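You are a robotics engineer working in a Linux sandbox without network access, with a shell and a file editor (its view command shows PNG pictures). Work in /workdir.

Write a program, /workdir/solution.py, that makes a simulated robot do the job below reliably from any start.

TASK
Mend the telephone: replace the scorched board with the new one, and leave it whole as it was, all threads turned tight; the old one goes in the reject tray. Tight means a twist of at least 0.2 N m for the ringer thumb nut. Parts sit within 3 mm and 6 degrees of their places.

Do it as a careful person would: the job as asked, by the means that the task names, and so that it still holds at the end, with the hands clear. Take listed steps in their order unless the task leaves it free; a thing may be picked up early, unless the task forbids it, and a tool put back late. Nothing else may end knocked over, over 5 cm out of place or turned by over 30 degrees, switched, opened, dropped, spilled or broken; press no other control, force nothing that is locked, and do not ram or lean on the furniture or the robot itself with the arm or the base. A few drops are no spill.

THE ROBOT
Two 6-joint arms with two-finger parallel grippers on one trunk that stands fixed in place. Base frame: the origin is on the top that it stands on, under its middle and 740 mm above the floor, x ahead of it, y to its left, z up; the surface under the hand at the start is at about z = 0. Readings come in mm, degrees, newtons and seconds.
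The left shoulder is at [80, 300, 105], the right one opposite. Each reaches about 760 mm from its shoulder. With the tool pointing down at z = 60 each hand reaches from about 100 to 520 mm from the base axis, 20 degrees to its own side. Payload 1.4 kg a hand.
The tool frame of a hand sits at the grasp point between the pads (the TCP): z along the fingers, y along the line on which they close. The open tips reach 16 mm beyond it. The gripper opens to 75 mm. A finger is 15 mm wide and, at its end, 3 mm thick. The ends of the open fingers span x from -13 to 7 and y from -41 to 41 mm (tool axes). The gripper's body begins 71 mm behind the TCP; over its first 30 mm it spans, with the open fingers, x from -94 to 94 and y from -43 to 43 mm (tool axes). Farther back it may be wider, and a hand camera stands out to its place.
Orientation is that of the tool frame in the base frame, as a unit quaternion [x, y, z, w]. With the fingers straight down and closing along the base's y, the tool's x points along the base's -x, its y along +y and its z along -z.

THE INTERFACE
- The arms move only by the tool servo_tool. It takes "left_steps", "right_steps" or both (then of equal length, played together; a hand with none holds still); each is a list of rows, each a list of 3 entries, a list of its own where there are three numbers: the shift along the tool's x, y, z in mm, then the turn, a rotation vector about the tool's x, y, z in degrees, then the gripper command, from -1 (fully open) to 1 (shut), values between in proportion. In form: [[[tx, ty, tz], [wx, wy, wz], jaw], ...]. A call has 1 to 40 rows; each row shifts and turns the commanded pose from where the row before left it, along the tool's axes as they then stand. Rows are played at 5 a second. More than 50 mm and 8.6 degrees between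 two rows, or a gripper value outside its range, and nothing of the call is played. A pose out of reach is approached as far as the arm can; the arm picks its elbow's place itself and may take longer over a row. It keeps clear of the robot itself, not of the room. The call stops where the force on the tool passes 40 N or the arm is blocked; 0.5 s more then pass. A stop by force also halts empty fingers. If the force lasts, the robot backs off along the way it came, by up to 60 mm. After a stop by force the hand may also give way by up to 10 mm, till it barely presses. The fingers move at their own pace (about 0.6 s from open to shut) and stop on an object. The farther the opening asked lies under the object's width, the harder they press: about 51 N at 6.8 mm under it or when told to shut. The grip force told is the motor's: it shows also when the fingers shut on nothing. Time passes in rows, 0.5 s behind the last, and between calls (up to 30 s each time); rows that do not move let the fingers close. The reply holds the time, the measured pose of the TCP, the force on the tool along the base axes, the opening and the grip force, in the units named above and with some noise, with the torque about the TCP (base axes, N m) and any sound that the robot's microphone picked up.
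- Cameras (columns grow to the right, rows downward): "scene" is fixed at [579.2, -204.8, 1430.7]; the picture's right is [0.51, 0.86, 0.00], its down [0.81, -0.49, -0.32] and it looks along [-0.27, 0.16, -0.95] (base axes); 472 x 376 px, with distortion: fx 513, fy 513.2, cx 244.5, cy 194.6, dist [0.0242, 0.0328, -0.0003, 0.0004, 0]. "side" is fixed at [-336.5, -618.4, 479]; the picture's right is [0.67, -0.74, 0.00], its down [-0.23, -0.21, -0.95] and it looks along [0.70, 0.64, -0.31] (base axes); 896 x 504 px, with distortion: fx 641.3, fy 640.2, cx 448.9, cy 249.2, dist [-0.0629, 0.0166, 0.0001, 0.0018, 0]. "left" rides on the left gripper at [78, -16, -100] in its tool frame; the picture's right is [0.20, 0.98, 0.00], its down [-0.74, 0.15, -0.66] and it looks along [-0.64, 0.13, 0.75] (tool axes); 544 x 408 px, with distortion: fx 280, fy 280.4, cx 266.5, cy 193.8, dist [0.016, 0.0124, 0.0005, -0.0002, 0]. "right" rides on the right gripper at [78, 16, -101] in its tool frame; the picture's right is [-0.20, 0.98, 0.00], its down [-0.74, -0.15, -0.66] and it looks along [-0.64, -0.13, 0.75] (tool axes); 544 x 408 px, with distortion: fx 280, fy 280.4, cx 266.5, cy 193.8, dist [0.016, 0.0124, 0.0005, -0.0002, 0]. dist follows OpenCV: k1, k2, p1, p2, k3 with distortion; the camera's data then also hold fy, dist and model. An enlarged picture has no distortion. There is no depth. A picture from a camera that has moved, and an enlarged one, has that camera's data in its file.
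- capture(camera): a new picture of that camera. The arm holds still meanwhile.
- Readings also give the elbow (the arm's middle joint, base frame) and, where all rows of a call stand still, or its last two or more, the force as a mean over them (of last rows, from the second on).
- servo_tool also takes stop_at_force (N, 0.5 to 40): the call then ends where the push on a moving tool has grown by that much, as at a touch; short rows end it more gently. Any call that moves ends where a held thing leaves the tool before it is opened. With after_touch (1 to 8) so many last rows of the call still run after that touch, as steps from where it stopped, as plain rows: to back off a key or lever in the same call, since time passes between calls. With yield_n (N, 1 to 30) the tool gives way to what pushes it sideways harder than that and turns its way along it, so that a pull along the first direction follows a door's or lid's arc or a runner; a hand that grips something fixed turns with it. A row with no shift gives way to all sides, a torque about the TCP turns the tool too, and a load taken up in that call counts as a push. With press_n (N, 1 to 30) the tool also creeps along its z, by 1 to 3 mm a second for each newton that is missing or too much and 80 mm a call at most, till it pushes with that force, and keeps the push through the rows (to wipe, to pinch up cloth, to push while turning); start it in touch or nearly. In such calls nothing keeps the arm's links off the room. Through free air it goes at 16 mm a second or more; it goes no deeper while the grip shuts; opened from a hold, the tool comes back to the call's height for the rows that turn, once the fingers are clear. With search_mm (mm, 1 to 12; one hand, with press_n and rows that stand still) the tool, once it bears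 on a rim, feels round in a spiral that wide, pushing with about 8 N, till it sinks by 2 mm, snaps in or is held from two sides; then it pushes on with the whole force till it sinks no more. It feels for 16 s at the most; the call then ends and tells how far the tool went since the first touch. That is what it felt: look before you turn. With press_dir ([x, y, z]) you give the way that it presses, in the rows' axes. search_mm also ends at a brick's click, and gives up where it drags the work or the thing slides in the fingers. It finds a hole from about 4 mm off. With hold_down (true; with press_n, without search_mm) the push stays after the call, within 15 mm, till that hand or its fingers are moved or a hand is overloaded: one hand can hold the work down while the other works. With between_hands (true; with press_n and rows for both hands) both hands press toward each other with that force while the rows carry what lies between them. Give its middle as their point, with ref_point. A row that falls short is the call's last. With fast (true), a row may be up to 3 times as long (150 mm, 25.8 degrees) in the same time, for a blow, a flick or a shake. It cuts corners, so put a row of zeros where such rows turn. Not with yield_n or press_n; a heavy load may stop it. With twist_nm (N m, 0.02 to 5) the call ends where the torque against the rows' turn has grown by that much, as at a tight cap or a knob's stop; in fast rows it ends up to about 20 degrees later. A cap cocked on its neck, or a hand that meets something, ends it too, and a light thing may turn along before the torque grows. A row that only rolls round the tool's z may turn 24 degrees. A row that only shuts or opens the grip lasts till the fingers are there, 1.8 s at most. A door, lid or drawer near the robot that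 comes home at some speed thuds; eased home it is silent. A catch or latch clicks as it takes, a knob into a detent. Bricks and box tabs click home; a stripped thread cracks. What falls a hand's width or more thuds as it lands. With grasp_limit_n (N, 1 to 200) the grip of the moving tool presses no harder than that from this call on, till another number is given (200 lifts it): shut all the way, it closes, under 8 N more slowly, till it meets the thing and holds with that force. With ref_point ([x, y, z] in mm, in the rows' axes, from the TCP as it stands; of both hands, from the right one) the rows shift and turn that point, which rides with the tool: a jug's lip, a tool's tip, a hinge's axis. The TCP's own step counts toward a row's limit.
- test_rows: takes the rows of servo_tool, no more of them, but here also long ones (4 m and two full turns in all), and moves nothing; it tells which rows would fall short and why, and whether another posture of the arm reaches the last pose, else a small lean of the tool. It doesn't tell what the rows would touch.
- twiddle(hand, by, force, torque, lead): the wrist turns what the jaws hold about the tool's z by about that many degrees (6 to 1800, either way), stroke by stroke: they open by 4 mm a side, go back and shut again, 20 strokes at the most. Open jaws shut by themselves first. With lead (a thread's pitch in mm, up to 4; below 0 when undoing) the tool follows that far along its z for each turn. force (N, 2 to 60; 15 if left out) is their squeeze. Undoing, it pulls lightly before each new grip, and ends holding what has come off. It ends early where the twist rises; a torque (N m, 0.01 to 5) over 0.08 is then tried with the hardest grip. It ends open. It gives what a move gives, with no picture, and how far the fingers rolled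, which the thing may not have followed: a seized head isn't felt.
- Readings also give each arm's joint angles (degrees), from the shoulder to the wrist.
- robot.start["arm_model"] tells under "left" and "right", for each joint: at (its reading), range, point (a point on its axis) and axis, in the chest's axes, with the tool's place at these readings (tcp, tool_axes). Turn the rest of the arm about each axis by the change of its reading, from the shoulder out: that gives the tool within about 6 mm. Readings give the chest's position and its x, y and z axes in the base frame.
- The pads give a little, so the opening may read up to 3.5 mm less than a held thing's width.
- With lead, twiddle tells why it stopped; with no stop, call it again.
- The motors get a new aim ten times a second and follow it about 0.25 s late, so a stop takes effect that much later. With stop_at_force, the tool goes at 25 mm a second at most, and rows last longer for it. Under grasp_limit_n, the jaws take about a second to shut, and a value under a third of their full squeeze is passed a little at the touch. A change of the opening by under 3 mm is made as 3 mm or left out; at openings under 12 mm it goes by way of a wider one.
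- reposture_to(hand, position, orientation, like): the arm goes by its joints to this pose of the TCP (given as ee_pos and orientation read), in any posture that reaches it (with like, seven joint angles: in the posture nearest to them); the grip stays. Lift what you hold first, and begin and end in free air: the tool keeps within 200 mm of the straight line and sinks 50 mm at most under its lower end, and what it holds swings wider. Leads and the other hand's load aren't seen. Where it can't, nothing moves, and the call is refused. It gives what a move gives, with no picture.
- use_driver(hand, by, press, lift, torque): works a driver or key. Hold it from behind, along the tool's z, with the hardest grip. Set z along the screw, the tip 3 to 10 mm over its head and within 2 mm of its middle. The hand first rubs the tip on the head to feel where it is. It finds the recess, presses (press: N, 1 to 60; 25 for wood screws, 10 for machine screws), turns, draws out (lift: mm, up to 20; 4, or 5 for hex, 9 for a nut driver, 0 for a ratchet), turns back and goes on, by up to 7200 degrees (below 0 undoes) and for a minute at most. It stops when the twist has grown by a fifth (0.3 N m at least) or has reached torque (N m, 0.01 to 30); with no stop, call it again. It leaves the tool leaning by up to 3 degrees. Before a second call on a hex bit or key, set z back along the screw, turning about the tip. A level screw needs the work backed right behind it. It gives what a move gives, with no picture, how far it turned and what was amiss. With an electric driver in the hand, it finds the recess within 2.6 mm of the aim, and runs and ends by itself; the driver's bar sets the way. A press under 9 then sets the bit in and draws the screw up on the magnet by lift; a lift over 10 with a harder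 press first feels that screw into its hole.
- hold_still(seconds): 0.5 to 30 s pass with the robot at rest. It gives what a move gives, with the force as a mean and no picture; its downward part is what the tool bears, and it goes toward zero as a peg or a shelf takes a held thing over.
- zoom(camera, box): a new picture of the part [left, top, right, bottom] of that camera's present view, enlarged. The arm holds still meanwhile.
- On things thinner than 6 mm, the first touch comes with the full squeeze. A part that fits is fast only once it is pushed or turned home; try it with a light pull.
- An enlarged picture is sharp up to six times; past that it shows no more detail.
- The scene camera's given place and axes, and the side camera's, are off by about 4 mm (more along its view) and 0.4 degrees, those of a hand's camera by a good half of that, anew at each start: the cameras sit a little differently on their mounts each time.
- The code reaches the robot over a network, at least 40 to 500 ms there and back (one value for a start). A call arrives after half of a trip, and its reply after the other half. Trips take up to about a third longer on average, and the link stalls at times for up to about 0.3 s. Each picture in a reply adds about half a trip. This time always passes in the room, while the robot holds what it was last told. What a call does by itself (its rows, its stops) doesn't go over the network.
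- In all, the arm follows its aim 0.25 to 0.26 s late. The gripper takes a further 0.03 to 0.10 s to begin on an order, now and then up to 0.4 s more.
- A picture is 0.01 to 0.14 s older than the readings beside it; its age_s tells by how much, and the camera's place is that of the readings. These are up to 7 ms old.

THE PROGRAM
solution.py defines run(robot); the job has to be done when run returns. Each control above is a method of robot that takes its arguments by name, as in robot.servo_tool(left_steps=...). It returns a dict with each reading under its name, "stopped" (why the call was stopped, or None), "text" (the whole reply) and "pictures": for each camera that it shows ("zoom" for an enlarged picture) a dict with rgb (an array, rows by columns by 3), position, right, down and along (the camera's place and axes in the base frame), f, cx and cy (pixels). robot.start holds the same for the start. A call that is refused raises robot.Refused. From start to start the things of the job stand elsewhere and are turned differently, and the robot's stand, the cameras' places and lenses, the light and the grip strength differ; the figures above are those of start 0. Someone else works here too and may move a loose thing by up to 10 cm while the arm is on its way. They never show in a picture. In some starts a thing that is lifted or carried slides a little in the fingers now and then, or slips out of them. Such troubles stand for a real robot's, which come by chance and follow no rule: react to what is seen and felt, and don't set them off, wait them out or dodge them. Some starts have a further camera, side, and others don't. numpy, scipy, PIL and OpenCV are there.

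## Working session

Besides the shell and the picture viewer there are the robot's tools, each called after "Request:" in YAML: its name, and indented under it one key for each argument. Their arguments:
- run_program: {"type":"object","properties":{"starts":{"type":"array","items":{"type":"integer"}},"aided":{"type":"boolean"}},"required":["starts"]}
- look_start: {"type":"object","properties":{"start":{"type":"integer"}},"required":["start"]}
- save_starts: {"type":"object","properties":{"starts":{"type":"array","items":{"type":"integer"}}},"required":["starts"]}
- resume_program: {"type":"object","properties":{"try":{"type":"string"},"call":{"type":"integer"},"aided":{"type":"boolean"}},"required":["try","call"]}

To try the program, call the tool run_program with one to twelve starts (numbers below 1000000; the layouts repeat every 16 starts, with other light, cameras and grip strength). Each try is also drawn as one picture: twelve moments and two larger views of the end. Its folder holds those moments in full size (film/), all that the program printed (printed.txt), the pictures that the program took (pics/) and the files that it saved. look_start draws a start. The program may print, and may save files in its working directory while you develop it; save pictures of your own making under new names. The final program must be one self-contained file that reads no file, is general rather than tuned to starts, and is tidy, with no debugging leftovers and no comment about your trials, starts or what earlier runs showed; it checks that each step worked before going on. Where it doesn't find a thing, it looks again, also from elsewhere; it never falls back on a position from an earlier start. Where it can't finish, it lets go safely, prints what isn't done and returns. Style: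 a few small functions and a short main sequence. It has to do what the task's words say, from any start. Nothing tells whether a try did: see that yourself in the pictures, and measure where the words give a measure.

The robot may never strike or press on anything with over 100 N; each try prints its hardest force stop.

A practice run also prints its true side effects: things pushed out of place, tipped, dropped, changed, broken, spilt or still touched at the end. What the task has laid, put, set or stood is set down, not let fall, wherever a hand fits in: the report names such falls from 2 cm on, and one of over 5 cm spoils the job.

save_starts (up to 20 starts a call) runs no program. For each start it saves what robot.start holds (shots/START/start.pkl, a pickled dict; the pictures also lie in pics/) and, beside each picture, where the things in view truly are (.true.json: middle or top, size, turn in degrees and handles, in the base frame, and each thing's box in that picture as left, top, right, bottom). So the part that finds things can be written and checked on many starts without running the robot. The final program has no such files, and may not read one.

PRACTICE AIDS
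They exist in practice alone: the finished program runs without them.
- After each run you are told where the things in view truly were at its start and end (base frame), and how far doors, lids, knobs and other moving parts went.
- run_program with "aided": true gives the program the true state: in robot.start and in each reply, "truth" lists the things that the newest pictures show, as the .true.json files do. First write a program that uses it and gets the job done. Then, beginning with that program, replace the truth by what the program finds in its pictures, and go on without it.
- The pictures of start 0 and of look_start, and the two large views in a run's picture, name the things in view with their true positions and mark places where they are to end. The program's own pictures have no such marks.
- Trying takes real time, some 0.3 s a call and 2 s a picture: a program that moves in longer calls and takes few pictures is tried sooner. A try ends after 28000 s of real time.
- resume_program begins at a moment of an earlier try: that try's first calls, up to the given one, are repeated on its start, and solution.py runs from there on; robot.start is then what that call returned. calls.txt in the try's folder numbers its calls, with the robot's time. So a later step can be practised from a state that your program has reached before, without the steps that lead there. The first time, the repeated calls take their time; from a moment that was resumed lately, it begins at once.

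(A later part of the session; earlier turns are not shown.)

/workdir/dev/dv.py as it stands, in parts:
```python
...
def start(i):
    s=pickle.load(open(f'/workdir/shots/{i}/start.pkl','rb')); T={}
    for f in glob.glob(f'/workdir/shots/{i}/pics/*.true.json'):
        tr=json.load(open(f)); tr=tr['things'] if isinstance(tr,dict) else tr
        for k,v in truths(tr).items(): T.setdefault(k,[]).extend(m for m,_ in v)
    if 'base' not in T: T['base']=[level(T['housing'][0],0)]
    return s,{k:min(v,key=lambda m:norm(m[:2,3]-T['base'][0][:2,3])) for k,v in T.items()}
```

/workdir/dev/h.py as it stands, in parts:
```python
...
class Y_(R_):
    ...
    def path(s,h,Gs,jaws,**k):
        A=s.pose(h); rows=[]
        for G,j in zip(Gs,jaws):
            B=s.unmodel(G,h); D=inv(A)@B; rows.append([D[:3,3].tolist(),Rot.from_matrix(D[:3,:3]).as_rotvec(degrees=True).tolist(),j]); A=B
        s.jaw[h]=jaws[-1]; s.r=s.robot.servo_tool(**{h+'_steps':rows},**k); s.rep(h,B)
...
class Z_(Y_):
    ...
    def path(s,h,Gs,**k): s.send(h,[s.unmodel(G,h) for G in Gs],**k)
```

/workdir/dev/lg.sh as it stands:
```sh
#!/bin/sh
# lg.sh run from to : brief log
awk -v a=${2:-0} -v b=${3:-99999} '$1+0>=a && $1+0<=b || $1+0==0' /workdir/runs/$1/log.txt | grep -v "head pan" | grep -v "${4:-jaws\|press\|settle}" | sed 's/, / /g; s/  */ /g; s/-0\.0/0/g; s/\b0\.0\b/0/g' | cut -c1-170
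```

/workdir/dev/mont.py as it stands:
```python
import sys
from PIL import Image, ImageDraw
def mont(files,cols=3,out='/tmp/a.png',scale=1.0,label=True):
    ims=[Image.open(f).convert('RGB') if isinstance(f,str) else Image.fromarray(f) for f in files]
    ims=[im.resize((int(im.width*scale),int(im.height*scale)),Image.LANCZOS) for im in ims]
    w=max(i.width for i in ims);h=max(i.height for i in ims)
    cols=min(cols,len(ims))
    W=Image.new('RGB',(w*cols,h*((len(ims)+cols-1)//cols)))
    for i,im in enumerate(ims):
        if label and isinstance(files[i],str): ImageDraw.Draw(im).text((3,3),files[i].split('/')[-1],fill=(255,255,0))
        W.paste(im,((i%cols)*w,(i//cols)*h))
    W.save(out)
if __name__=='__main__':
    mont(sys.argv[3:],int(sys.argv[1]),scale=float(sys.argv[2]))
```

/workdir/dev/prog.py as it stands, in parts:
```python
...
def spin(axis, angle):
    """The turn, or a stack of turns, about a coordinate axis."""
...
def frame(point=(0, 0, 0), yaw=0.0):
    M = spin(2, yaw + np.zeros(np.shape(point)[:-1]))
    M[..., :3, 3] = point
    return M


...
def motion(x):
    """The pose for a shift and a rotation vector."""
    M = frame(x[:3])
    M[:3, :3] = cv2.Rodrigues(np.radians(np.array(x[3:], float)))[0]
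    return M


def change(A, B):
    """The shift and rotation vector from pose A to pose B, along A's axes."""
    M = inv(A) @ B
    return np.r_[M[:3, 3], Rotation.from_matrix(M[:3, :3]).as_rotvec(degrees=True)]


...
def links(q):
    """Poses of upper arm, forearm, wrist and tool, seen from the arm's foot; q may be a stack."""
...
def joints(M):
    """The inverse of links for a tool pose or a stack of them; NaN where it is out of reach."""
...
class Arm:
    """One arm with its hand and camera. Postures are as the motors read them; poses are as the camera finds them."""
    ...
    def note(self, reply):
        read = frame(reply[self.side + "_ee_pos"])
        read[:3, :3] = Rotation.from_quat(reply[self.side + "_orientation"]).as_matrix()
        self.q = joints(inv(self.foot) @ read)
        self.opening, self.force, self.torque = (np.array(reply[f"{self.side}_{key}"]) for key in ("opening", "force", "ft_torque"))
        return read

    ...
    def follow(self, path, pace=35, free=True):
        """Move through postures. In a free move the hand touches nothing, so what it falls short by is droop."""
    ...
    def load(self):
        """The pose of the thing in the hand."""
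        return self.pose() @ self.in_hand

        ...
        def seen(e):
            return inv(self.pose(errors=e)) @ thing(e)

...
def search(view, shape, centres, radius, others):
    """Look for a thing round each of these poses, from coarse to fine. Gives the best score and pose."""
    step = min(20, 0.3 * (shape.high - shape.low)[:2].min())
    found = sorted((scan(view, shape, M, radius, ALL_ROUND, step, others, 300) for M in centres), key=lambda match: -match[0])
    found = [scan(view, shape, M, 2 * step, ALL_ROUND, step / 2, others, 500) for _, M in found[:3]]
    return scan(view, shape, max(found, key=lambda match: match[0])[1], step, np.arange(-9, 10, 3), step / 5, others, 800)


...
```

```bash
cd /workdir && python - <<'E'
import pickle,numpy as np
np.set_printoptions(precision=1,suppress=True,linewidth=170)
for s,a,b in ((5,863,873),(5,884,886),(7,455,478)):
    for m in pickle.load(open(f'runs/032_start{s}/moves.pkl','rb')):
        if a<=m[0]<=b: print(s,m[0],'aim',m[2],'q',m[3],'droop',m[10],m[9])
E
python dev/mont.py 3 0.65 runs/032_start7/dbg/v0481_base.jpg runs/032_start7/dbg/v0488_base.jpg runs/032_start7/dbg/v0495_base.jpg
```

```text
5 863 aim [-9.3 44.6 46.2 56.   5.  -5. ] q [-8.3 46.8 42.5 57.5  5.3 -5.3] droop [-0.9 -2.   3.  -1.4 -0.2  0.4] None
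5 865 aim [-9.4 45.2 48.3 55.9  5.7 -5. ] q [-8.3 47.4 44.3 57.5  5.5 -5.3] droop [-1.  -2.5  3.  -1.5  0.1  0.3] None
5 866 aim [-9.6 44.2 48.3 55.8  6.  -5.1] q [-8.4 47.  44.3 57.5  5.7 -5.2] droop [-1.1 -2.6  3.  -1.6  0.1  0.3] None
5 867 aim [-9.6 44.1 48.3 55.7  6.  -5.2] q [-8.5 46.8 44.8 57.2  5.8 -5.3] droop [-1.  -2.4  3.  -1.4 -0.   0.3] None
5 868 aim [-9.3 44.8 48.3 56.2  5.6 -5.2] q [-8.4 46.8 44.8 57.2  5.5 -5.3] droop [-1.  -2.3  3.  -1.2  0.2  0.3] None
5 869 aim [-9.3 44.9 48.3 56.3  6.1 -5.2] q [-8.4 47.1 44.3 57.8  6.1 -5.4] droop [-1.  -2.4  3.  -1.6 -0.1  0.4] None
5 870 aim [-9.3 44.3 48.3 55.7  5.5 -4.9] q [-8.3 46.9 44.2 57.4  5.6 -5.2] droop [-1.2 -2.4  3.  -1.6  0.   0.3] None
5 871 aim [-9.7 44.3 48.3 55.7  5.9 -5.2] q [-8.6 47.1 44.  57.6  5.8 -5.4] droop [-1.  -2.6  3.  -1.8 -0.   0.3] None
5 872 aim [-9.4 42.9 55.5 49.5  5.6 -5.1] q [-8.5 45.  52.2 51.   5.8 -5.3] droop [-1.  -1.8  3.  -1.4 -0.   0.3] None
5 873 aim [-8.5 45.  52.2 51.   5.8 -5.3] q [-7.8 46.4 49.  52.4  5.8 -5.6] droop [0. 0. 0. 0. 0. 0.] None
5 884 aim [-9.  46.  47.3 56.7  6.1 -5.4] q [-8.1 47.5 46.1 57.7  5.8 -5.6] droop [-1.  -1.1  1.1  0.1  0.   0.2] None
5 885 aim [-9.  54.5 21.6 73.8  6.1 -5.1] q [-8.1 55.7 22.1 73.7  5.9 -5.8] droop [-0.9 -1.4 -0.4 -0.1  0.   0.6] None
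5 886 aim [-9.  53.7 20.1 73.4  6.1 -4.7] q [-8.2  nan  nan  nan  5.9 -5.2] droop [-0.9  nan  nan  nan  0.1  0.4] None
7 455 aim [ 89.9  51.   46.5  64.    3.7 -14.6] q [ 90.1  48.7  51.2  61.8   3.4 -14. ] droop [-0.1  2.5 -3.   2.4  0.1 -0.6] None
7 456 aim [ 89.8  51.8  46.3  65.1   3.7 -15. ] q [ 90.   48.8  51.2  62.5   3.4 -14.6] droop [-0.   2.8 -3.   2.5  0.1 -0.3] None
7 457 aim [ 89.8  52.1  46.3  65.3   3.7 -14.5] q [ 89.9  48.8  51.3  62.6   3.5 -14.4] droop [ 0.   3.  -3.   2.5 -0.  -0.2] None
7 458 aim [ 90.1  52.3  46.3  65.3   3.3 -14.4] q [ 89.9  49.9  50.2  63.5   3.4 -14.2] droop [ 0.1  2.2 -3.   1.6  0.  -0.3] None
7 459 aim [ 90.2  51.   46.3  64.2   3.3 -14.6] q [ 90.1  49.1  51.   61.8   3.1 -14.1] droop [-0.   2.2 -3.   2.5  0.3 -0.4] None
7 460 aim [ 89.9  51.   46.3  65.2   3.9 -14.8] q [ 89.9  49.1  50.2  63.4   3.6 -14.5] droop [ 0.   2.2 -3.   1.7  0.1 -0.2] None
7 461 aim [ 90.1  51.   46.3  64.2   3.4 -14.4] q [ 90.2  49.1  49.9  62.7   3.4 -14.1] droop [-0.2  2.1 -3.   1.7  0.1 -0.4] None
7 462 aim [ 89.8  50.6  52.1  58.9   3.4 -14.7] q [ 89.9  48.8  54.8  57.9   3.4 -14.2] droop [-0.1  2.  -2.7  1.2  0.1 -0.4] None
7 463 aim [ 90.1  50.5  52.4  58.4   3.4 -14.8] q [ 90.2  48.6  55.9  56.8   3.1 -14.2] droop [-0.2  2.1 -3.   1.7  0.4 -0.5] None
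7 464 aim [ 89.7  51.1  51.9  59.2   4.  -14.8] q [ 89.9  48.4  56.2  56.6   3.4 -14.3] droop [-0.1  2.5 -3.   2.5  0.4 -0.4] None
7 465 aim [ 90.   51.5  51.9  60.    4.  -14.5] q [ 90.   48.8  55.5  57.4   3.5 -14.3] droop [-0.1  2.4 -3.   2.5  0.4 -0.3] None
7 466 aim [ 90.   50.9  51.9  60.    4.  -14.5] q [ 90.   48.8  55.4  58.2   3.5 -14.1] droop [-0.1  2.3 -3.   1.7  0.3 -0.5] None
7 467 aim [ 90.   50.8  51.9  59.    3.6 -14.8] q [ 90.1  48.9  55.1  57.9   3.4 -14.4] droop [-0.1  2.2 -3.   1.3  0.4 -0.3] None
7 468 aim [ 90.   50.7  52.   58.5   3.6 -14.4] q [ 90.1  48.9  54.9  57.5   3.4 -14.4] droop [-0.2  2.  -2.8  1.2  0.3 -0.1] None
7 469 aim [ 90.   50.7  52.   58.5   3.6 -14.4] q [ 90.1  48.9  55.1  57.    3.5 -14.4] droop [-0.2  2.  -2.8  1.2  0.3 -0.1] None
7 471 aim [ 89.8  51.3  47.7  62.6   3.9 -14.4] q [ 89.9  48.8  52.9  60.    3.6 -14.1] droop [-0.2  2.  -2.8  1.2  0.3 -0.1] None
7 472 aim [ 89.7  55.6  29.   77.    3.9 -14.7] q [ 89.9  51.8  36.4  73.4   3.7 -14.2] droop [-0.1  3.  -3.   3.   0.1 -0.4] None
7 473 aim [ 90.   56.5  28.9  78.8   3.5 -14.9] q [ 90.1  53.3  35.4  75.7   3.5 -14.4] droop [-0.2  3.  -3.   3.   0.1 -0.4] None
7 474 aim [ 89.7  56.5  28.9  78.8   3.5 -14.9] q [ 89.8  53.6  35.6  75.7   3.6 -14.7] droop [ 0.1  2.7 -3.   3.   0.  -0.1] None
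7 475 aim [ 90.2  55.7  28.9  78.8   3.4 -14.5] q [ 90.1  52.7  36.7  75.1   3.5 -14.5] droop [-0.   3.  -3.   3.   0.1 -0.1] None
7 476 aim [ 89.9  56.5  28.9  78.8   3.7 -14.4] q [ 89.8  52.3  37.8  74.4   3.6 -14.2] droop [ 0.2  3.  -3.   3.  -0.  -0.3] None
7 477 aim [ 90.3  56.5  28.9  78.8   3.3 -14.8] q [ 90.2  53.1  35.8  75.6   3.2 -14.3] droop [-0.1  3.  -3.   3.   0.2 -0.4] None
7 478 aim [ 89.8  56.5  28.9  78.8   3.9 -14.9] q [ 90.   53.2  35.8  75.6   3.5 -14.4] droop [-0.   3.  -3.   3.   0.3 -0.4] None
```

View /tmp/a.png

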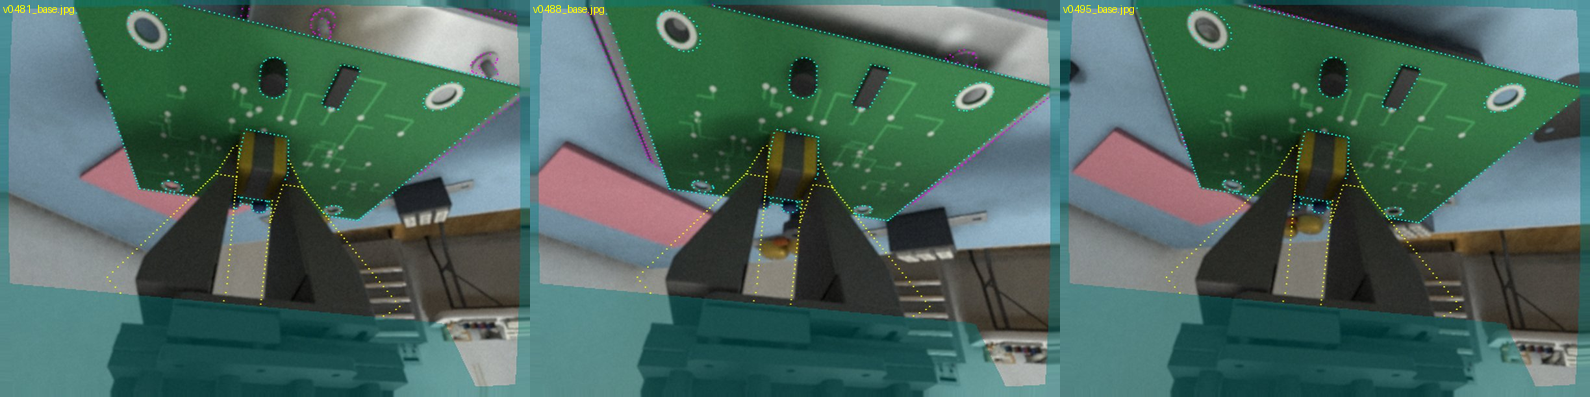

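```bash
cd /workdir/dev && cat > t29.py <<'E'
from dv import *
from scipy.optimize import least_squares
for s in (0,5,7,11,13):
    ms=pickle.load(open(f'../runs/032_start{s}/moves.pkl','rb'))
    for side in ('left','right'):
        seg=[[]]
        for m in ms:
            if m[1]!=side: continue
            if m[9]: seg.append([])
            elif m[8] and not m[6] and np.isfinite(m[2]).all() and np.isfinite(m[3]).all(): seg[-1].append(m)
        for g in seg:
            if len(g)<25: continue
            A=links(np.array([m[2] for m in g]))[-1]; Q=np.array([m[3] for m in g]); A0=A[0]
            def res(x):
                return np.nan_to_num(joints(A0@motion(x[:6])@inv(A0)@A)-Q-np.r_[0,x[6:],0,0],nan=3).ravel()
            r=least_squares(res,np.zeros(9),loss='soft_l1',f_scale=0.3); R=r.fun.reshape(-1,6)
            print(s,side,g[0][0],len(g),'E',r.x[:6].round(1),'droop',r.x[6:].round(2),'rms',R.std(0).round(2),'before',res(np.zeros(9)).reshape(-1,6).std(0).round(2))
E
python t29.py
```

```text
0 left 2 105 E [-0.5 -0.4 -1.2 -0.1  0.  -0.1] droop [ 0.16 -0.2  -0.01] rms [0.18 0.35 0.53 0.47 0.22 0.27] before [0.19 0.38 0.55 0.49 0.23 0.27]
0 right 3 81 E [ 0.1  1.4  2.2 -0.1  0.2  0.1] droop [ 0.14  0.47 -0.57] rms [0.19 0.4  0.65 0.43 0.23 0.39] before [0.23 0.39 0.69 0.45 0.26 0.4 ]
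5 left 2 139 E [-1.5 -0.4  0.2 -0.2 -0.  -0.1] droop [ 0.16 -0.34  0.16] rms [0.2  0.37 0.54 0.42 0.2  0.34] before [0.21 0.39 0.53 0.43 0.19 0.36]
5 left 659 36 E [ 4.5 -3.8  2.8 -0.1 -0.1 -1. ] droop [ 0.98  0.3  -1.61] rms [0.22 0.46 0.41 0.67 0.14 0.39] before [0.24 0.48 0.59 0.96 0.14 0.44]
7 left 2 142 E [ 1.3 -5.7  2.5  0.3  0.1 -0. ] droop [ 0.02  1.04 -0.66] rms [0.38 0.52 0.78 0.42 0.27 0.42] before [0.39 0.97 1.78 0.95 0.26 0.45]
11 left 2 157 E [-1.1 -0.6  1.1 -0.2 -0.1 -0.1] droop [ 0.31  0.54 -0.86] rms [0.3  0.43 0.82 0.67 0.21 0.35] before [0.33 0.43 0.83 0.71 0.21 0.34]
11 left 649 31 E [-0.1 -2.8 -4.4 -0.2  0.2 -0.7] droop [ 0.22 -1.6   1.23] rms [0.19 0.36 0.42 0.33 0.14 0.33] before [0.28 0.52 0.92 0.48 0.14 0.35]
13 left 2 56 E [ -1.8  -1.7 -10.8   0.4  -0.8  -0.2] droop [-0.67 -2.35  2.33] rms [0.42 0.69 1.12 0.63 0.26 0.51] before [0.35 0.75 1.29 0.67 0.22 0.44]
13 right 3 143 E [-3.7 -0.8 -2.5  0.3  0.2 -0.5] droop [ 0.14 -0.79  0.91] rms [0.36 0.38 0.46 0.32 0.31 0.36] before [0.46 0.45 0.65 0.35 0.33 0.45]
```

```bash
cd /workdir/dev && cat > t30.py <<'E'
from dv import *
np.set_printoptions(precision=1)
for s,side,step in ((7,'left',5),(13,'left',3)):
    ms=[m for m in pickle.load(open(f'../runs/032_start{s}/moves.pkl','rb')) if m[1]==side and m[8] and not m[6]]
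    for m in ms[::step]:
        A,R=links(m[2])[-1],links(m[3])[-1]
        print(s,m[0],'pos',A[:3,3].round(),'d',R[:3,3]-A[:3,3],'rot',Rotation.from_matrix(R[:3,:3]@A[:3,:3].T).as_rotvec(degrees=True),'q',m[3].round(),'dq',m[3]-m[2])
E
python t30.py | sed 's/  */ /g; s/\. / /g'
```

```text
7 2 pos [163 -34 224.] d [ 0.4 -0.4 1.8] rot [-0.1 -0 0 ] q [-12 -32 105 80 0 0.] dq [-0 0.3 -0.6 0.3 -0.1 -0.1]
7 15 pos [-44 222 197.] d [0.1 0.2 0.6] rot [-0.2 -0.1 0.1] q [ 99 -26 110 69 -8 46.] dq [-0 0.3 -0.4 0.3 -0 -0.1]
7 23 pos [ 98 322 116.] d [ 0.2 -1.2 0.6] rot [ 0.3 0.2 -0.3] q [ 75 12 91 71 9 -69.] dq [-0.2 -0.5 0.4 -0.2 0.2 0.1]
7 42 pos [ 94 322 92.] d [2 0.2 3.6] rot [ 0.3 -0.5 -0.1] q [ 70 10 99 64 21 -74.] dq [-0.1 -0.3 -0.4 0.3 -0.3 -0 ]
7 62 pos [ 35 238 69.] d [0.1 0.8 3.1] rot [ 0.8 0.3 -0.3] q [ 79 2 115 62 -2 24.] dq [-0.3 -0.7 -0.1 0 0.4 -0 ]
7 81 pos [ 55 364 88.] d [0.5 0.1 1.9] rot [ 0.4 0.4 -0.1] q [ 81 20 88 70 -14 87.] dq [-0.3 -0.3 -0 -0 0.5 -0.2]
7 100 pos [ 55 364 65.] d [-0.3 0.5 2.3] rot [0.3 0.4 0.5] q [ 81 21 92 65 -13 86.] dq [-0.2 -0.3 -0.2 0 0.5 -0.7]
7 127 pos [ 52 367 66.] d [ 2.5 -2.3 1.5] rot [ 0 0.2 -0.3] q [ 81 21 92 65 -14 87.] dq [-0.6 -0.5 0.3 0.1 0.3 -0.3]
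7 153 pos [ 54 367 67.] d [ 0.8 -2 2.6] rot [ 0.3 0.1 -0.1] q [ 81 21 92 66 -14 87.] dq [-0.2 -0.7 0.4 0 0.1 -0.2]
7 172 pos [ 54 369 68.] d [ 0.6 -3.9 2 ] rot [ 0.4 -0 -0.3] q [ 81 21 91 66 -14 87.] dq [-0.2 -1.2 1.3 -0.4 0 0.1]
7 206 pos [157 435 63.] d [-0.5 -2.5 -2.6] rot [-0.1 -0 -0.3] q [ 70 42 62 66 -10 41.] dq [-0 -0.6 1.6 -0.8 -0.1 0.2]
7 220 pos [144 306 64.] d [-1.5 -3 0.5] rot [ 0.4 0.1 -0.3] q [ 64 14 102 63 -14 90.] dq [-0.1 -1 1.2 -0.5 0.3 0.2]
7 240 pos [143 311 66.] d [-0.2 -4.3 1.5] rot [ 0.2 0.1 -0.2] q [ 64 14 100 64 -14 90.] dq [-0.4 -1.1 1 -0.2 0.2 -0.1]
7 265 pos [144 306 66.] d [-1.8 -3.5 -0.2] rot [ 0.6 -0 0.1] q [ 64 13 102 63 -14 90.] dq [-0.1 -1.4 1.8 -1 0.2 -0.2]
7 285 pos [142 312 68.] d [ 0.8 -4.7 0.3] rot [ 0.2 -0.3 -0.2] q [ 65 14 100 64 -14 90.] dq [-0.4 -1.1 1.4 -0.6 -0.2 -0.2]
7 304 pos [144 312 70.] d [-0.4 -5.5 -1 ] rot [ 0 -0.3 -0.4] q [ 64 14 100 65 -14 90.] dq [-0.2 -1.2 1.8 -0.7 -0.3 0.2]
7 324 pos [145 303 69.] d [-1.4 -4.6 -1.4] rot [ 0.3 -0.1 -0 ] q [ 64 13 102 64 -14 90.] dq [-0.2 -1.3 1.9 -1 0.1 -0.2]
7 347 pos [122 325 65.] d [ 0.7 -4.6 2.7] rot [ 0.6 0.1 -0.3] q [ 66 15 100 65 -8 103.] dq [-0.6 -1.4 1.3 -0.4 0.3 -0.3]
7 365 pos [-147 405 48.] d [-0.3 -4.3 -4.2] rot [-0.5 -0 -0.2] q [110 38 71 63 -3 13.] dq [ 0.2 -0.4 1.6 -0.7 0.1 0.4]
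7 375 pos [-234 294 178.] d [ 0.7 -5.8 -1.7] rot [-0.3 -0 -0.5] q [138 2 95 62 -4 -89.] dq [ 0.7 -0.7 1 -0 -0.3 1.1]
7 386 pos [163 -34 232.] d [-1.2 -3.6 1 ] rot [-0 -0.2 -0.1] q [-14 -31 103 81 1 -2.] dq [-1.6 -0.1 -0.2 0.1 0.7 -1.3]
7 407 pos [-140 362 44.] d [-0 -3.9 -3.8] rot [-0.3 -0 -0.5] q [110 35 78 65 -1 14.] dq [ 0.1 -0.4 1.6 -0.8 0.1 0.6]
7 415 pos [ 74 293 43.] d [-0.8 -3.7 -0.8] rot [-0.2 0.2 -0.2] q [ 74 17 104 58 -2 20.] dq [-0.1 -0.5 0.9 -0.2 0.1 0.1]
7 435 pos [ -1 505 86.] d [-0.9 -5.6 1.4] rot [ 0.3 -0.2 -0.3] q [ 90 54 33 77 3 -14.] dq [ 0.2 -5.2 9.7 -4.8 -0.4 0.5]
7 442 pos [ 0 513 55.] d [ 1 -5.2 1.9] rot [ 0.3 -0 -0.5] q [ 90 50 49 63 4 -15.] dq [-0.1 -2.4 4 -1.8 -0.1 0.4]
7 449 pos [ -1 497 93.] d [ 0 -5.2 1.3] rot [ 0.4 0.2 -0.4] q [ 90 45 49 68 3 -14.] dq [-0.1 -2.7 4.5 -2.3 0.1 0.4]
7 457 pos [ 2 506 48.] d [-0.4 -5 4.8] rot [ 0.9 -0.1 -0.1] q [ 90 49 51 63 4 -14.] dq [ 0.1 -3.3 5 -2.6 -0.1 0.1]
7 462 pos [ 4 512 35.] d [-1.9 -4.6 2.7] rot [ 0.2 0.2 -0.3] q [ 90 49 55 58 3 -14.] dq [ 0.2 -1.8 2.6 -1 0 0.5]
7 467 pos [ 0 512 34.] d [ 0.1 -6.1 1.7] rot [-0.1 -0.1 -0.4] q [ 90 49 55 58 3 -14.] dq [ 0 -2 3.1 -1.1 -0.2 0.4]
13 2 pos [167 -1 224.] d [ 0.9 -0.1 0.1] rot [-0 0.3 -0.2] q [ -0 -32 105 80 0 0.] dq [ 0 0.5 -0.3 0.2 -0.1 0.2]
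13 59 pos [250 -84 171.] d [-0.5 1.1 1 ] rot [ 0.2 -0.1 0.6] q [ -8 -13 107 63 -20 16.] dq [ 0.1 -0.3 -0 0.1 0.4 -0.4]
13 65 pos [ 258 -260 107.] d [-0.2 -0.5 2 ] rot [-0.1 -0.3 -0.2] q [-46 24 78 70 0 6.] dq [-0.2 -0.2 -0.2 0.1 0.2 0.1]
13 81 pos [ 135 -126 48.] d [-0.4 -0.1 -2.7] rot [ 0.2 0.2 -0.1] q [-39 -15 135 53 3 -30.] dq [-0.1 0.4 0.3 -0.5 -0 0 ]
13 86 pos [ 370 -315 89.] d [ 0.8 -0 0.5] rot [-0 -0.3 0.3] q [-39 49 42 79 -16 62.] dq [-0 -0.3 0.5 -0.5 0.2 -0.3]
13 103 pos [ 372 -312 65.] d [-0.6 -0.9 -0.2] rot [-0.2 -0.4 0.2] q [-39 46 53 71 -16 62.] dq [-0.2 -0.7 1.3 -1.2 0.2 -0.4]
13 127 pos [ 371 -313 66.] d [ 0.1 -1.2 0.4] rot [-0.1 -0.4 0.3] q [-39 47 52 71 -16 61.] dq [-0.2 -0.3 0.4 -0.6 0.3 -0.5]
13 138 pos [ 375 -310 68.] d [-1.5 -2.6 0.4] rot [-0.3 -0.1 -0.1] q [-39 47 51 72 -16 62.] dq [-0.3 -0.3 0.4 -0.5 -0.1 -0.2]
13 141 pos [ 375 -310 66.] d [-1.6 -1.7 0.8] rot [-0.1 -0.1 0.1] q [-39 47 51 72 -16 62.] dq [-0.3 -0.4 0.5 -0.4 0.1 -0.4]
13 151 pos [ 373 -310 72.] d [-0.6 -3.2 -4.4] rot [ 0.2 -0.1 0.2] q [-39 47 51 72 -16 62.] dq [-0.4 0.4 0.2 -0.7 0.3 -0.6]
13 161 pos [ 373 -309 69.] d [-1 -3.4 -1.4] rot [0.3 0.1 0.1] q [-39 47 51 72 -16 62.] dq [-0.5 0.8 -1.1 0.4 0.3 -0.5]
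13 177 pos [ 371 -313 67.] d [-0.6 -4 0.6] rot [-0.3 -0.4 0.3] q [-40 47 51 71 -16 61.] dq [-0.4 -0.1 0.1 -0.7 0.2 -0.7]
13 188 pos [ 372 -308 70.] d [-0.4 -5.3 -2.9] rot [ 0.2 -0.1 0.4] q [-39 47 51 72 -16 62.] dq [-0.6 0.9 -0.9 -0.3 0.4 -1 ]
13 198 pos [ 373 -308 72.] d [-0.7 -6.6 -2.5] rot [ 0.2 -0.3 0.3] q [-39 47 50 73 -16 62.] dq [-0.8 0.9 -1 -0.3 0.6 -1.1]
13 208 pos [ 373 -307 71.] d [-2 -5.3 -3.1] rot [0.4 0 0.4] q [-39 47 50 73 -16 63.] dq [-0.8 0.8 -0.7 -0.1 0.5 -1.1]
13 211 pos [ 374 -308 69.] d [-0.9 -5.9 0.5] rot [ 0.3 -0.2 -0.2] q [-39 48 49 74 -16 63.] dq [-0.8 1.1 -2 0.8 0.5 -0.6]
13 227 pos [ 376 -316 69.] d [-1.3 -7.4 3.3] rot [-0.2 -0.6 0.1] q [-40 50 44 76 -16 64.] dq [-0.9 0.6 -1.7 0.3 0.4 -1 ]
13 238 pos [ 380 -310 71.] d [-2.1 -8.6 -1.7] rot [0.6 0.2 0.3] q [-39 51 43 77 -16 65.] dq [-1.1 2.2 -3.7 1.6 0.6 -1.4]
13 254 pos [ 382 -322 70.] d [-2.6 -9.3 -0.1] rot [ 0 -0.3 0.1] q [-40 56 33 82 -16 67.] dq [-1.1 1.5 -2.8 0.7 0.4 -1.2]
13 265 pos [ 386 -325 108.] d [-6.7 2.6 -3.9] rot [1.4 1.4 0.1] q [-40 49 38 77 -13 48.] dq [-0.3 0.5 -0.3 1.7 0.3 -0.4]
13 287 pos [150 -13 68.] d [-5.1 3.1 7.9] rot [ 0.7 1 -0.3] q [-10 -30 137 67 19 -61.] dq [ 0.2 -0.4 -1.6 2.9 0.4 0.6]
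13 470 pos [165 -1 224.] d [-1.1 0.4 9.2] rot [ 0.8 0.9 -0.5] q [ -1 -31 102 83 1 0.] dq [-0.7 1.6 -3.3 2.6 0.8 0.2]
13 508 pos [168 -2 217.] d [-2.3 1.6 9.3] rot [ 0.9 1.4 -0.3] q [ 0 -32 105 80 -0 1.] dq [-0.4 1.8 -3.6 3.1 0.8 0.4]
13 575 pos [168 -1 223.] d [-2.3 1 9.4] rot [ 1 0.9 -0.4] q [ -1 -30 102 83 1 0.] dq [-0.8 1.4 -3.3 2.8 1.1 0.1]
13 613 pos [168 -3 217.] d [-2.5 1.8 9.7] rot [ 1.2 1.4 -0.4] q [ -1 -32 104 80 0 0.] dq [-0.7 1.8 -3.6 3.2 1.2 0.3]
```

```bash
cd /workdir && cat > solution.py <<'E'
import sys; sys.path.insert(0,'/workdir/dev')
from dv import *
def run(robot):
    a=Arm(robot,'left'); log=open('log.txt','w')
    def go(rows):
        r=robot.servo_tool(left_steps=[[list(map(float,x[:3])),list(map(float,x[3:])),-1] for x in rows]); return a.note(r),r
    a.follow([np.array([0,10,95,70,0,0.])])
    R0,r=go([np.zeros(6)]*2); print(r['text'],file=log)
    for v in (0.04,0.004):
        for k in range(4): R,_=go([[0,v,0,0,0,v]]*40)
        print('tiny',v,change(R0,R),file=log); R0=R
    def loop(rnd,n):
        A=a.foot@links(a.q)[-1]; C=A.copy(); first=None
        for k in range(n):
            for ang in (np.linspace(0,150,27)[1:],np.linspace(150,0,22)[1:]):
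                rows=[]
                for t in ang:
                    W=A@frame((-3,0,10))@spin(1,18)@spin(2,t*0.6)@spin(1,-18)@frame((3,0,-10)); x=change(C,W)
                    if rnd: x=x.round(rnd)
                    C=C@motion(x); rows.append(x)
                R,_=go(rows)
            if first is None: first=R
            if k%4==3: print('loop',rnd,k,change(first,R),file=log,flush=True)
    loop(0,16); loop(1,16)
E
```

```text
(no output)
```

Request:
run_program:
  starts: [0]

```text
start 0: the program ran to its end; ended at 410 s after 74 calls; force stops 0; side effects: none; picture: runs/033_start0/film.png
truly, at the start (base frame, mm): telephone base middle [270.0, 72.0, 16.0], turned -91.0 degrees; new board middle [262.0, 423.0, 20.0], turned -88.0 degrees; telephone keypad middle [220.0, 73.0, 41.0], turned -91.0 degrees; telephone handset middle [322.0, 71.0, 95.0], turned -91.0 degrees; telephone housing middle [270.0, 72.0, 62.0], turned -91.0 degrees; reject tray top [345.0, -250.0, 4.0], turned -90.0 degrees; reject tray middle [345.0, -250.0, 16.0], turned -90.0 degrees; leaflet middle [576.0, 180.0, 133.0], turned -87.0 degrees; antistatic pad middle [262.0, 422.0, 4.0], turned -91.0 degrees; closure cover middle [365.0, -505.0, 22.0], turned 0.0 degrees; cover thumb nut middle [359.0, -640.0, 8.0], turned 90.0 degrees; tray thumb nut middle [485.0, -640.0, 8.0], turned 90.0 degrees; cover thumb nut middle [297.0, -640.0, 8.0], turned 90.0 degrees; cover thumb nut middle [235.0, -640.0, 8.0], turned 90.0 degrees
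truly, at the end (base frame, mm): telephone base middle [270.0, 72.0, 16.0], turned -91.0 degrees; new board middle [262.0, 423.0, 20.0], turned -88.0 degrees; telephone keypad middle [220.0, 73.0, 41.0], turned -91.0 degrees; telephone handset middle [322.0, 71.0, 95.0], turned -91.0 degrees; telephone housing middle [270.0, 72.0, 62.0], turned -91.0 degrees; reject tray top [345.0, -250.0, 4.0], turned -90.0 degrees; reject tray middle [345.0, -250.0, 16.0], turned -90.0 degrees; antistatic pad middle [262.0, 422.0, 4.0], turned -91.0 degrees; closure cover middle [365.0, -505.0, 22.0], turned 0.0 degrees; leaflet middle [576.0, 180.0, 133.0], turned -87.0 degrees; cover thumb nut middle [359.0, -640.0, 8.0], turned 90.0 degrees; tray thumb nut middle [485.0, -640.0, 8.0], turned 90.0 degrees; cover thumb nut middle [297.0, -640.0, 8.0], turned 90.0 degrees; cover thumb nut middle [235.0, -640.0, 8.0], turned 90.0 degrees
```

```bash
cd /workdir && cat runs/033_start0/log.txt
```

```text
time: 2.8
left_ee_pos: [355.7, 299.7, 117.0]
left_orientation: [-0.001, 0.999, 0.001, 0.042]
left_force: [1.1, 0.5, 0.2]
left_mean force: [0.49, -0.07, 0.09]
left_ft_torque: [-0.01, 0.02, 0.04]
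left_opening: 75.0
left_finger_force: 0.1
left_joint angles: [0.1, 10.3, 0.0, 94.6, 70.3, 90.2, 0.2]
left_elbow: [126.9, 300.0, 364.9]
right_ee_pos: [396.6, -296.6, 122.0]
right_orientation: [0.001, 1.0, 0.003, -0.013]
right_force: [-0.5, -0.2, -0.2]
right_mean force: [-0.05, 0.07, -0.18]
right_ft_torque: [-0.02, -0.05, 0.0]
right_opening: 75.0
right_finger_force: 0.1
right_joint angles: [0.4, 25.9, 0.0, 73.7, 82.0, 89.7, 0.5]
right_elbow: [195.1, -299.3, 343.1]
left joints allow a turn about the tool's z of: [120.0, -120.0]
chest position: [0.0, -0.2, 105.1]
chest axes: [[1.0, 0.0, 0.0], [0.0, 1.0, 0.0], [0.0, 0.0, 1.0]]
tiny 0.04 [ 0.59  1.9  -0.05  0.01 -0.35  5.73]
tiny 0.004 [ 0.28 -0.43  0.17  0.01 -0.    0.23]
loop 0 3 [-2.94  5.01  0.56  0.1   0.23 -0.35]
loop 0 7 [-5.07 12.35  3.02 -0.24  0.5  -2.62]
loop 0 11 [-7.97 18.45  3.91 -0.03  0.73 -2.97]
loop 0 15 [-10.73  24.6    6.2   -0.73   1.    -5.34]
loop 1 3 [-0.99  0.39  0.6   0.23  0.01  0.1 ]
loop 1 7 [-0.2   0.56  0.64  0.1   0.12 -0.23]
loop 1 11 [-1.33  1.49  0.16 -0.12 -0.   -0.11]
loop 1 15 [-0.06 -0.21  0.2   0.34  0.13  0.1 ]
```

```bash
cd /workdir && cat > dev/big.py <<'E'
import sys,re,glob,numpy as np
for f in sorted(glob.glob(f'/workdir/runs/{sys.argv[1]}_start*/log.txt'),key=lambda f:int(re.search(r'start(\d+)',f)[1])):
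    s=re.search(r'start(\d+)',f)[1]; seen=set(); out=[]; L=open(f).readlines(); last=None
    for l in L:
        m=re.search(r'(look|held) (.*?) \[.*(moved|slid) \[(.*?)\]',l)
        if m:
            x=np.array(eval(m[4])); first=(m[1],m[2]) not in seen; seen.add((m[1],m[2]))
            if m[1]=='look' and (np.linalg.norm(x[:3])>(25 if first else 9) or abs(x[3:]).max()>5 and 'nut' not in m[2]) or m[1]=='held' and (np.linalg.norm(x[:3])>2.8 or abs(x[3:]).max()>3): out.append(l)
        elif 'PRINT' in l or ('!' in l and 'torque' not in l and 'head pan' not in l and 'snap' not in l and 'pop' not in l) or 'EXC' in l:
            key=l.split(None,2)[2]
            if key!=last: out.append(l)
            last=key
    print('--',s,L[-1].strip(),[l for l in L if 'STEP' in l][-1].split()[4] if any('STEP' in l for l in L) else '')
    for l in out[:int(sys.argv[2]) if len(sys.argv)>2 else 12]: print(re.sub(r'\b-?0\.0\b','0',re.sub(' +',' ',l.strip().replace(', ',' ')))[:175])
E
python dev/big.py 032 6 | grep -v PRINT
```

```text
-- 0 943  1758  real 2239 cpu 165 MB 190 14
898 1696 look handset [0.43 10] 0.42 [0.82 0.82] moved [-12.1 -0.4 -0.1 -0 0 0] arm [-1.0 0.3 0.2] T[-1.1 -10.8 -0.1 -0.1] 0
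-- 1 166   363  real 418 cpu 63 MB 231 2
-- 2 127   256  real 327 cpu 51 MB 190 2
-- 4 104   246  real 280 cpu 41 MB 190 2
-- 5 886  1685  real 2171 cpu 144 MB 232 13
886 1685 EXC Traceback (most recent call last):
-- 7 834  1714  real 2193 cpu 156 MB 208 8
-- 11 908  1778  real 2343 cpu 188 MB 189 14
29 79 held handset [0.4 142] slid [0.3 -0.2 -3.9 -0.2 -0.3 -0.1] o 33.6 T[7.2 -2.7 5.2 -0] 1
338 724 held right nut [0.59 142] slid [3.3 0.3 3.8 -0.4 -0.7 0.1] o 23.5 T[-4.3 0.5 -0.6 178.8] 1
839 1659 held housing [0.38 142] slid [-0.7 0.1 -3.3 0.2 -0.2 -0.2] o 21.6 T[4.8 -0.6 1.1 -0.6] 1
-- 13 646  1323  real 1741 cpu 194 MB 210 7
259 510 ! stopped in row 16 (left hand): the held thing left the tool; the commanded pose is now the measured one []
```

```bash
cd /workdir && sh dev/lg.sh 032_start0 893 943 "press\|train\|settle\|jaws" | cut -c1-140; grep "look handset" runs/032_start0/log.txt | head -1;  python dev/mont.py 3 0.65 runs/032_start0/dbg/v0898_handset.jpg runs/032_start0/dbg/v090[0-4]_handset.jpg
```

```text
 0 0 survey
 893 1685 withdraw housing
 895 1690 inspect housing
 896 1690 look base [0.61 10] 0.61 [0.64 0.74] moved [0 0.5 0 0 0 -0.5] arm [0 0 0] T[11.7 1.7 0 0] 0
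 896 1690 misfit [0.6 0.5 0.6]
 896 1690 ==== STEP 14 put_back handset real 2181 cpu 159
 896 1690 reach_for handset left tilt24
 898 1696 look handset [0.43 10] 0.42 [0.82 0.82] moved [-12.1 -0.4 -0.1 0 0 0] arm [-1.0 0.3 0.2] T[-1.1 -10.8 -0.1 -0.1] 0
 900 1698 look handset [0.46 10] 0.45 [0.82 0.82] moved [-0.3 -0.1 -0.1 0 0 0] arm [-0.1 0.1 -0.1] T[-1.4 -10.8 -0.1 -0.2] 0
 902 1701 look handset [0.45 10] 0.44 [0.83 0.83] moved [0.3 0.8 -0.1 0 0 -0.1] arm [0.1 0.1 -0.3] T[-1.1 -10.1 -0.1 -0.3] 0
 905 1704 look handset [0.47 10] 0.46 [0.7 0.71] moved [4.1 -1.0 -0.2 0 0 -0.4] arm [0.2 0.2 -0.4] T[3.4 -10.2 -0.2 -0.7] 0
 905 1704 lift
 909 1710 held handset [0.39] slid [0.1 -0.1 -0.3 0.1 0 0] o 33.6 T[3.8 -9.7 -0.1 -0.6] 0
 909 1710 lower_onto_base
 909 1710 approach
 911 1719 held handset [0.48] slid [-0.1 -0.2 -0.1 0.6 0.2 0.2] o 33.6 T[15.5 1.9 2.7 -0.5] 2
 911 1719 look base [0.66 10] 0.65 [0.72 0.72] moved [0.1 0.3 0 0 0 0.1] arm [0 0 0] T[11.8 2.0 0 0.1] 0
 911 1719 sights 120 [49.3 106.8 136.3]
 911 1719 carry
 913 1723 line_up
 914 1723 held handset [0.52] slid [-2.3 0 0.7 0.6 0.6 -0.3] o 33.6 T[13.7 3.9 0.5 0.2] 1
 914 1723 look base [0.54] 0.54 [] moved [-0.2 0.5 -0.2 0 0 0] arm [-0.1 0 -0.1] T[11.6 2.5 -0.2 0.1] 0
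 920 1728 held handset [0.54] slid [-1.3 0.1 0.5 0.4 0.3 -0.1] o 33.6 T[13.3 2.6 3.1 0.1] 2
 920 1728 look base [0.55] 0.55 [] moved [0.6 -0.9 0.3 0 0 -0.2] arm [0.1 0.1 0.1] T[12.2 1.7 0.3 0] 0
 927 1733 held handset [0.53] slid [-0.2 0 0.1 0 0 0] o 33.6 T[12.0 2.9 2.4 0] 2
 927 1733 look base [0.53] 0.53 [] moved [-0.5 0.7 -0.3 0.1 0 0.1] arm [-0.1 -0.1 -0.1] T[11.6 2.4 -0.3 0.1] 0
 928 1736 touch_down 0.5
 929 1736 held handset [0.56] slid [-0.1 0.1 0.7 0 -0.3 -0.2] o 33.6 T[12.2 2.3 2.0 -0.4] 1
 929 1736 misfit [3.3 0.5 2.2]
 929 1736 line_up
 930 1736 held handset [0.59] slid [-0.1 0.1 0.1 0 0 -0.1] o 33.6 T[12.1 2.3 2.1 -0.4] 1
 930 1736 look base [0.51] 0.51 [] moved [0.1 -0.7 0 0.1 0 0] arm [0 0 0] T[11.7 1.7 0 0.1] 0
 933 1739 held handset [0.59] slid [0 0 0 0 0 0] o 33.6 T[11.4 2.1 4.0 -0.1] 3
 933 1739 look base [0.53] 0.53 [] moved [0 0.1 0 0 0 0] arm [0 0 0] T[11.7 1.8 0 0.1] 0
 935 1741 withdraw handset
 937 1745 inspect handset
 939 1750 look base [0.56 10] 0.56 [0.73 0.73] moved [0.1 0.4 -0.1 0 0.1 0.4] arm [0 0 0] T[11.8 2.2 -0.1 0.5] 0
 939 1750 misfit [0.4 0.2 1.3]
 939 1750 leave
 939 1750 back_off
 942 1757 back_off
 943 1758 DONE
 943 1758 real 2239 cpu 165 MB 190
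  38    92   look handset [0.43, 10] 0.43 [0.78, 0.78] moved [9.9, -1.6, 0.0, -0.0, -0.0, 0.7] arm [5.8, 0.2, -0.1] T[10.9, -10.4, 0.0, -0.2] 0
```

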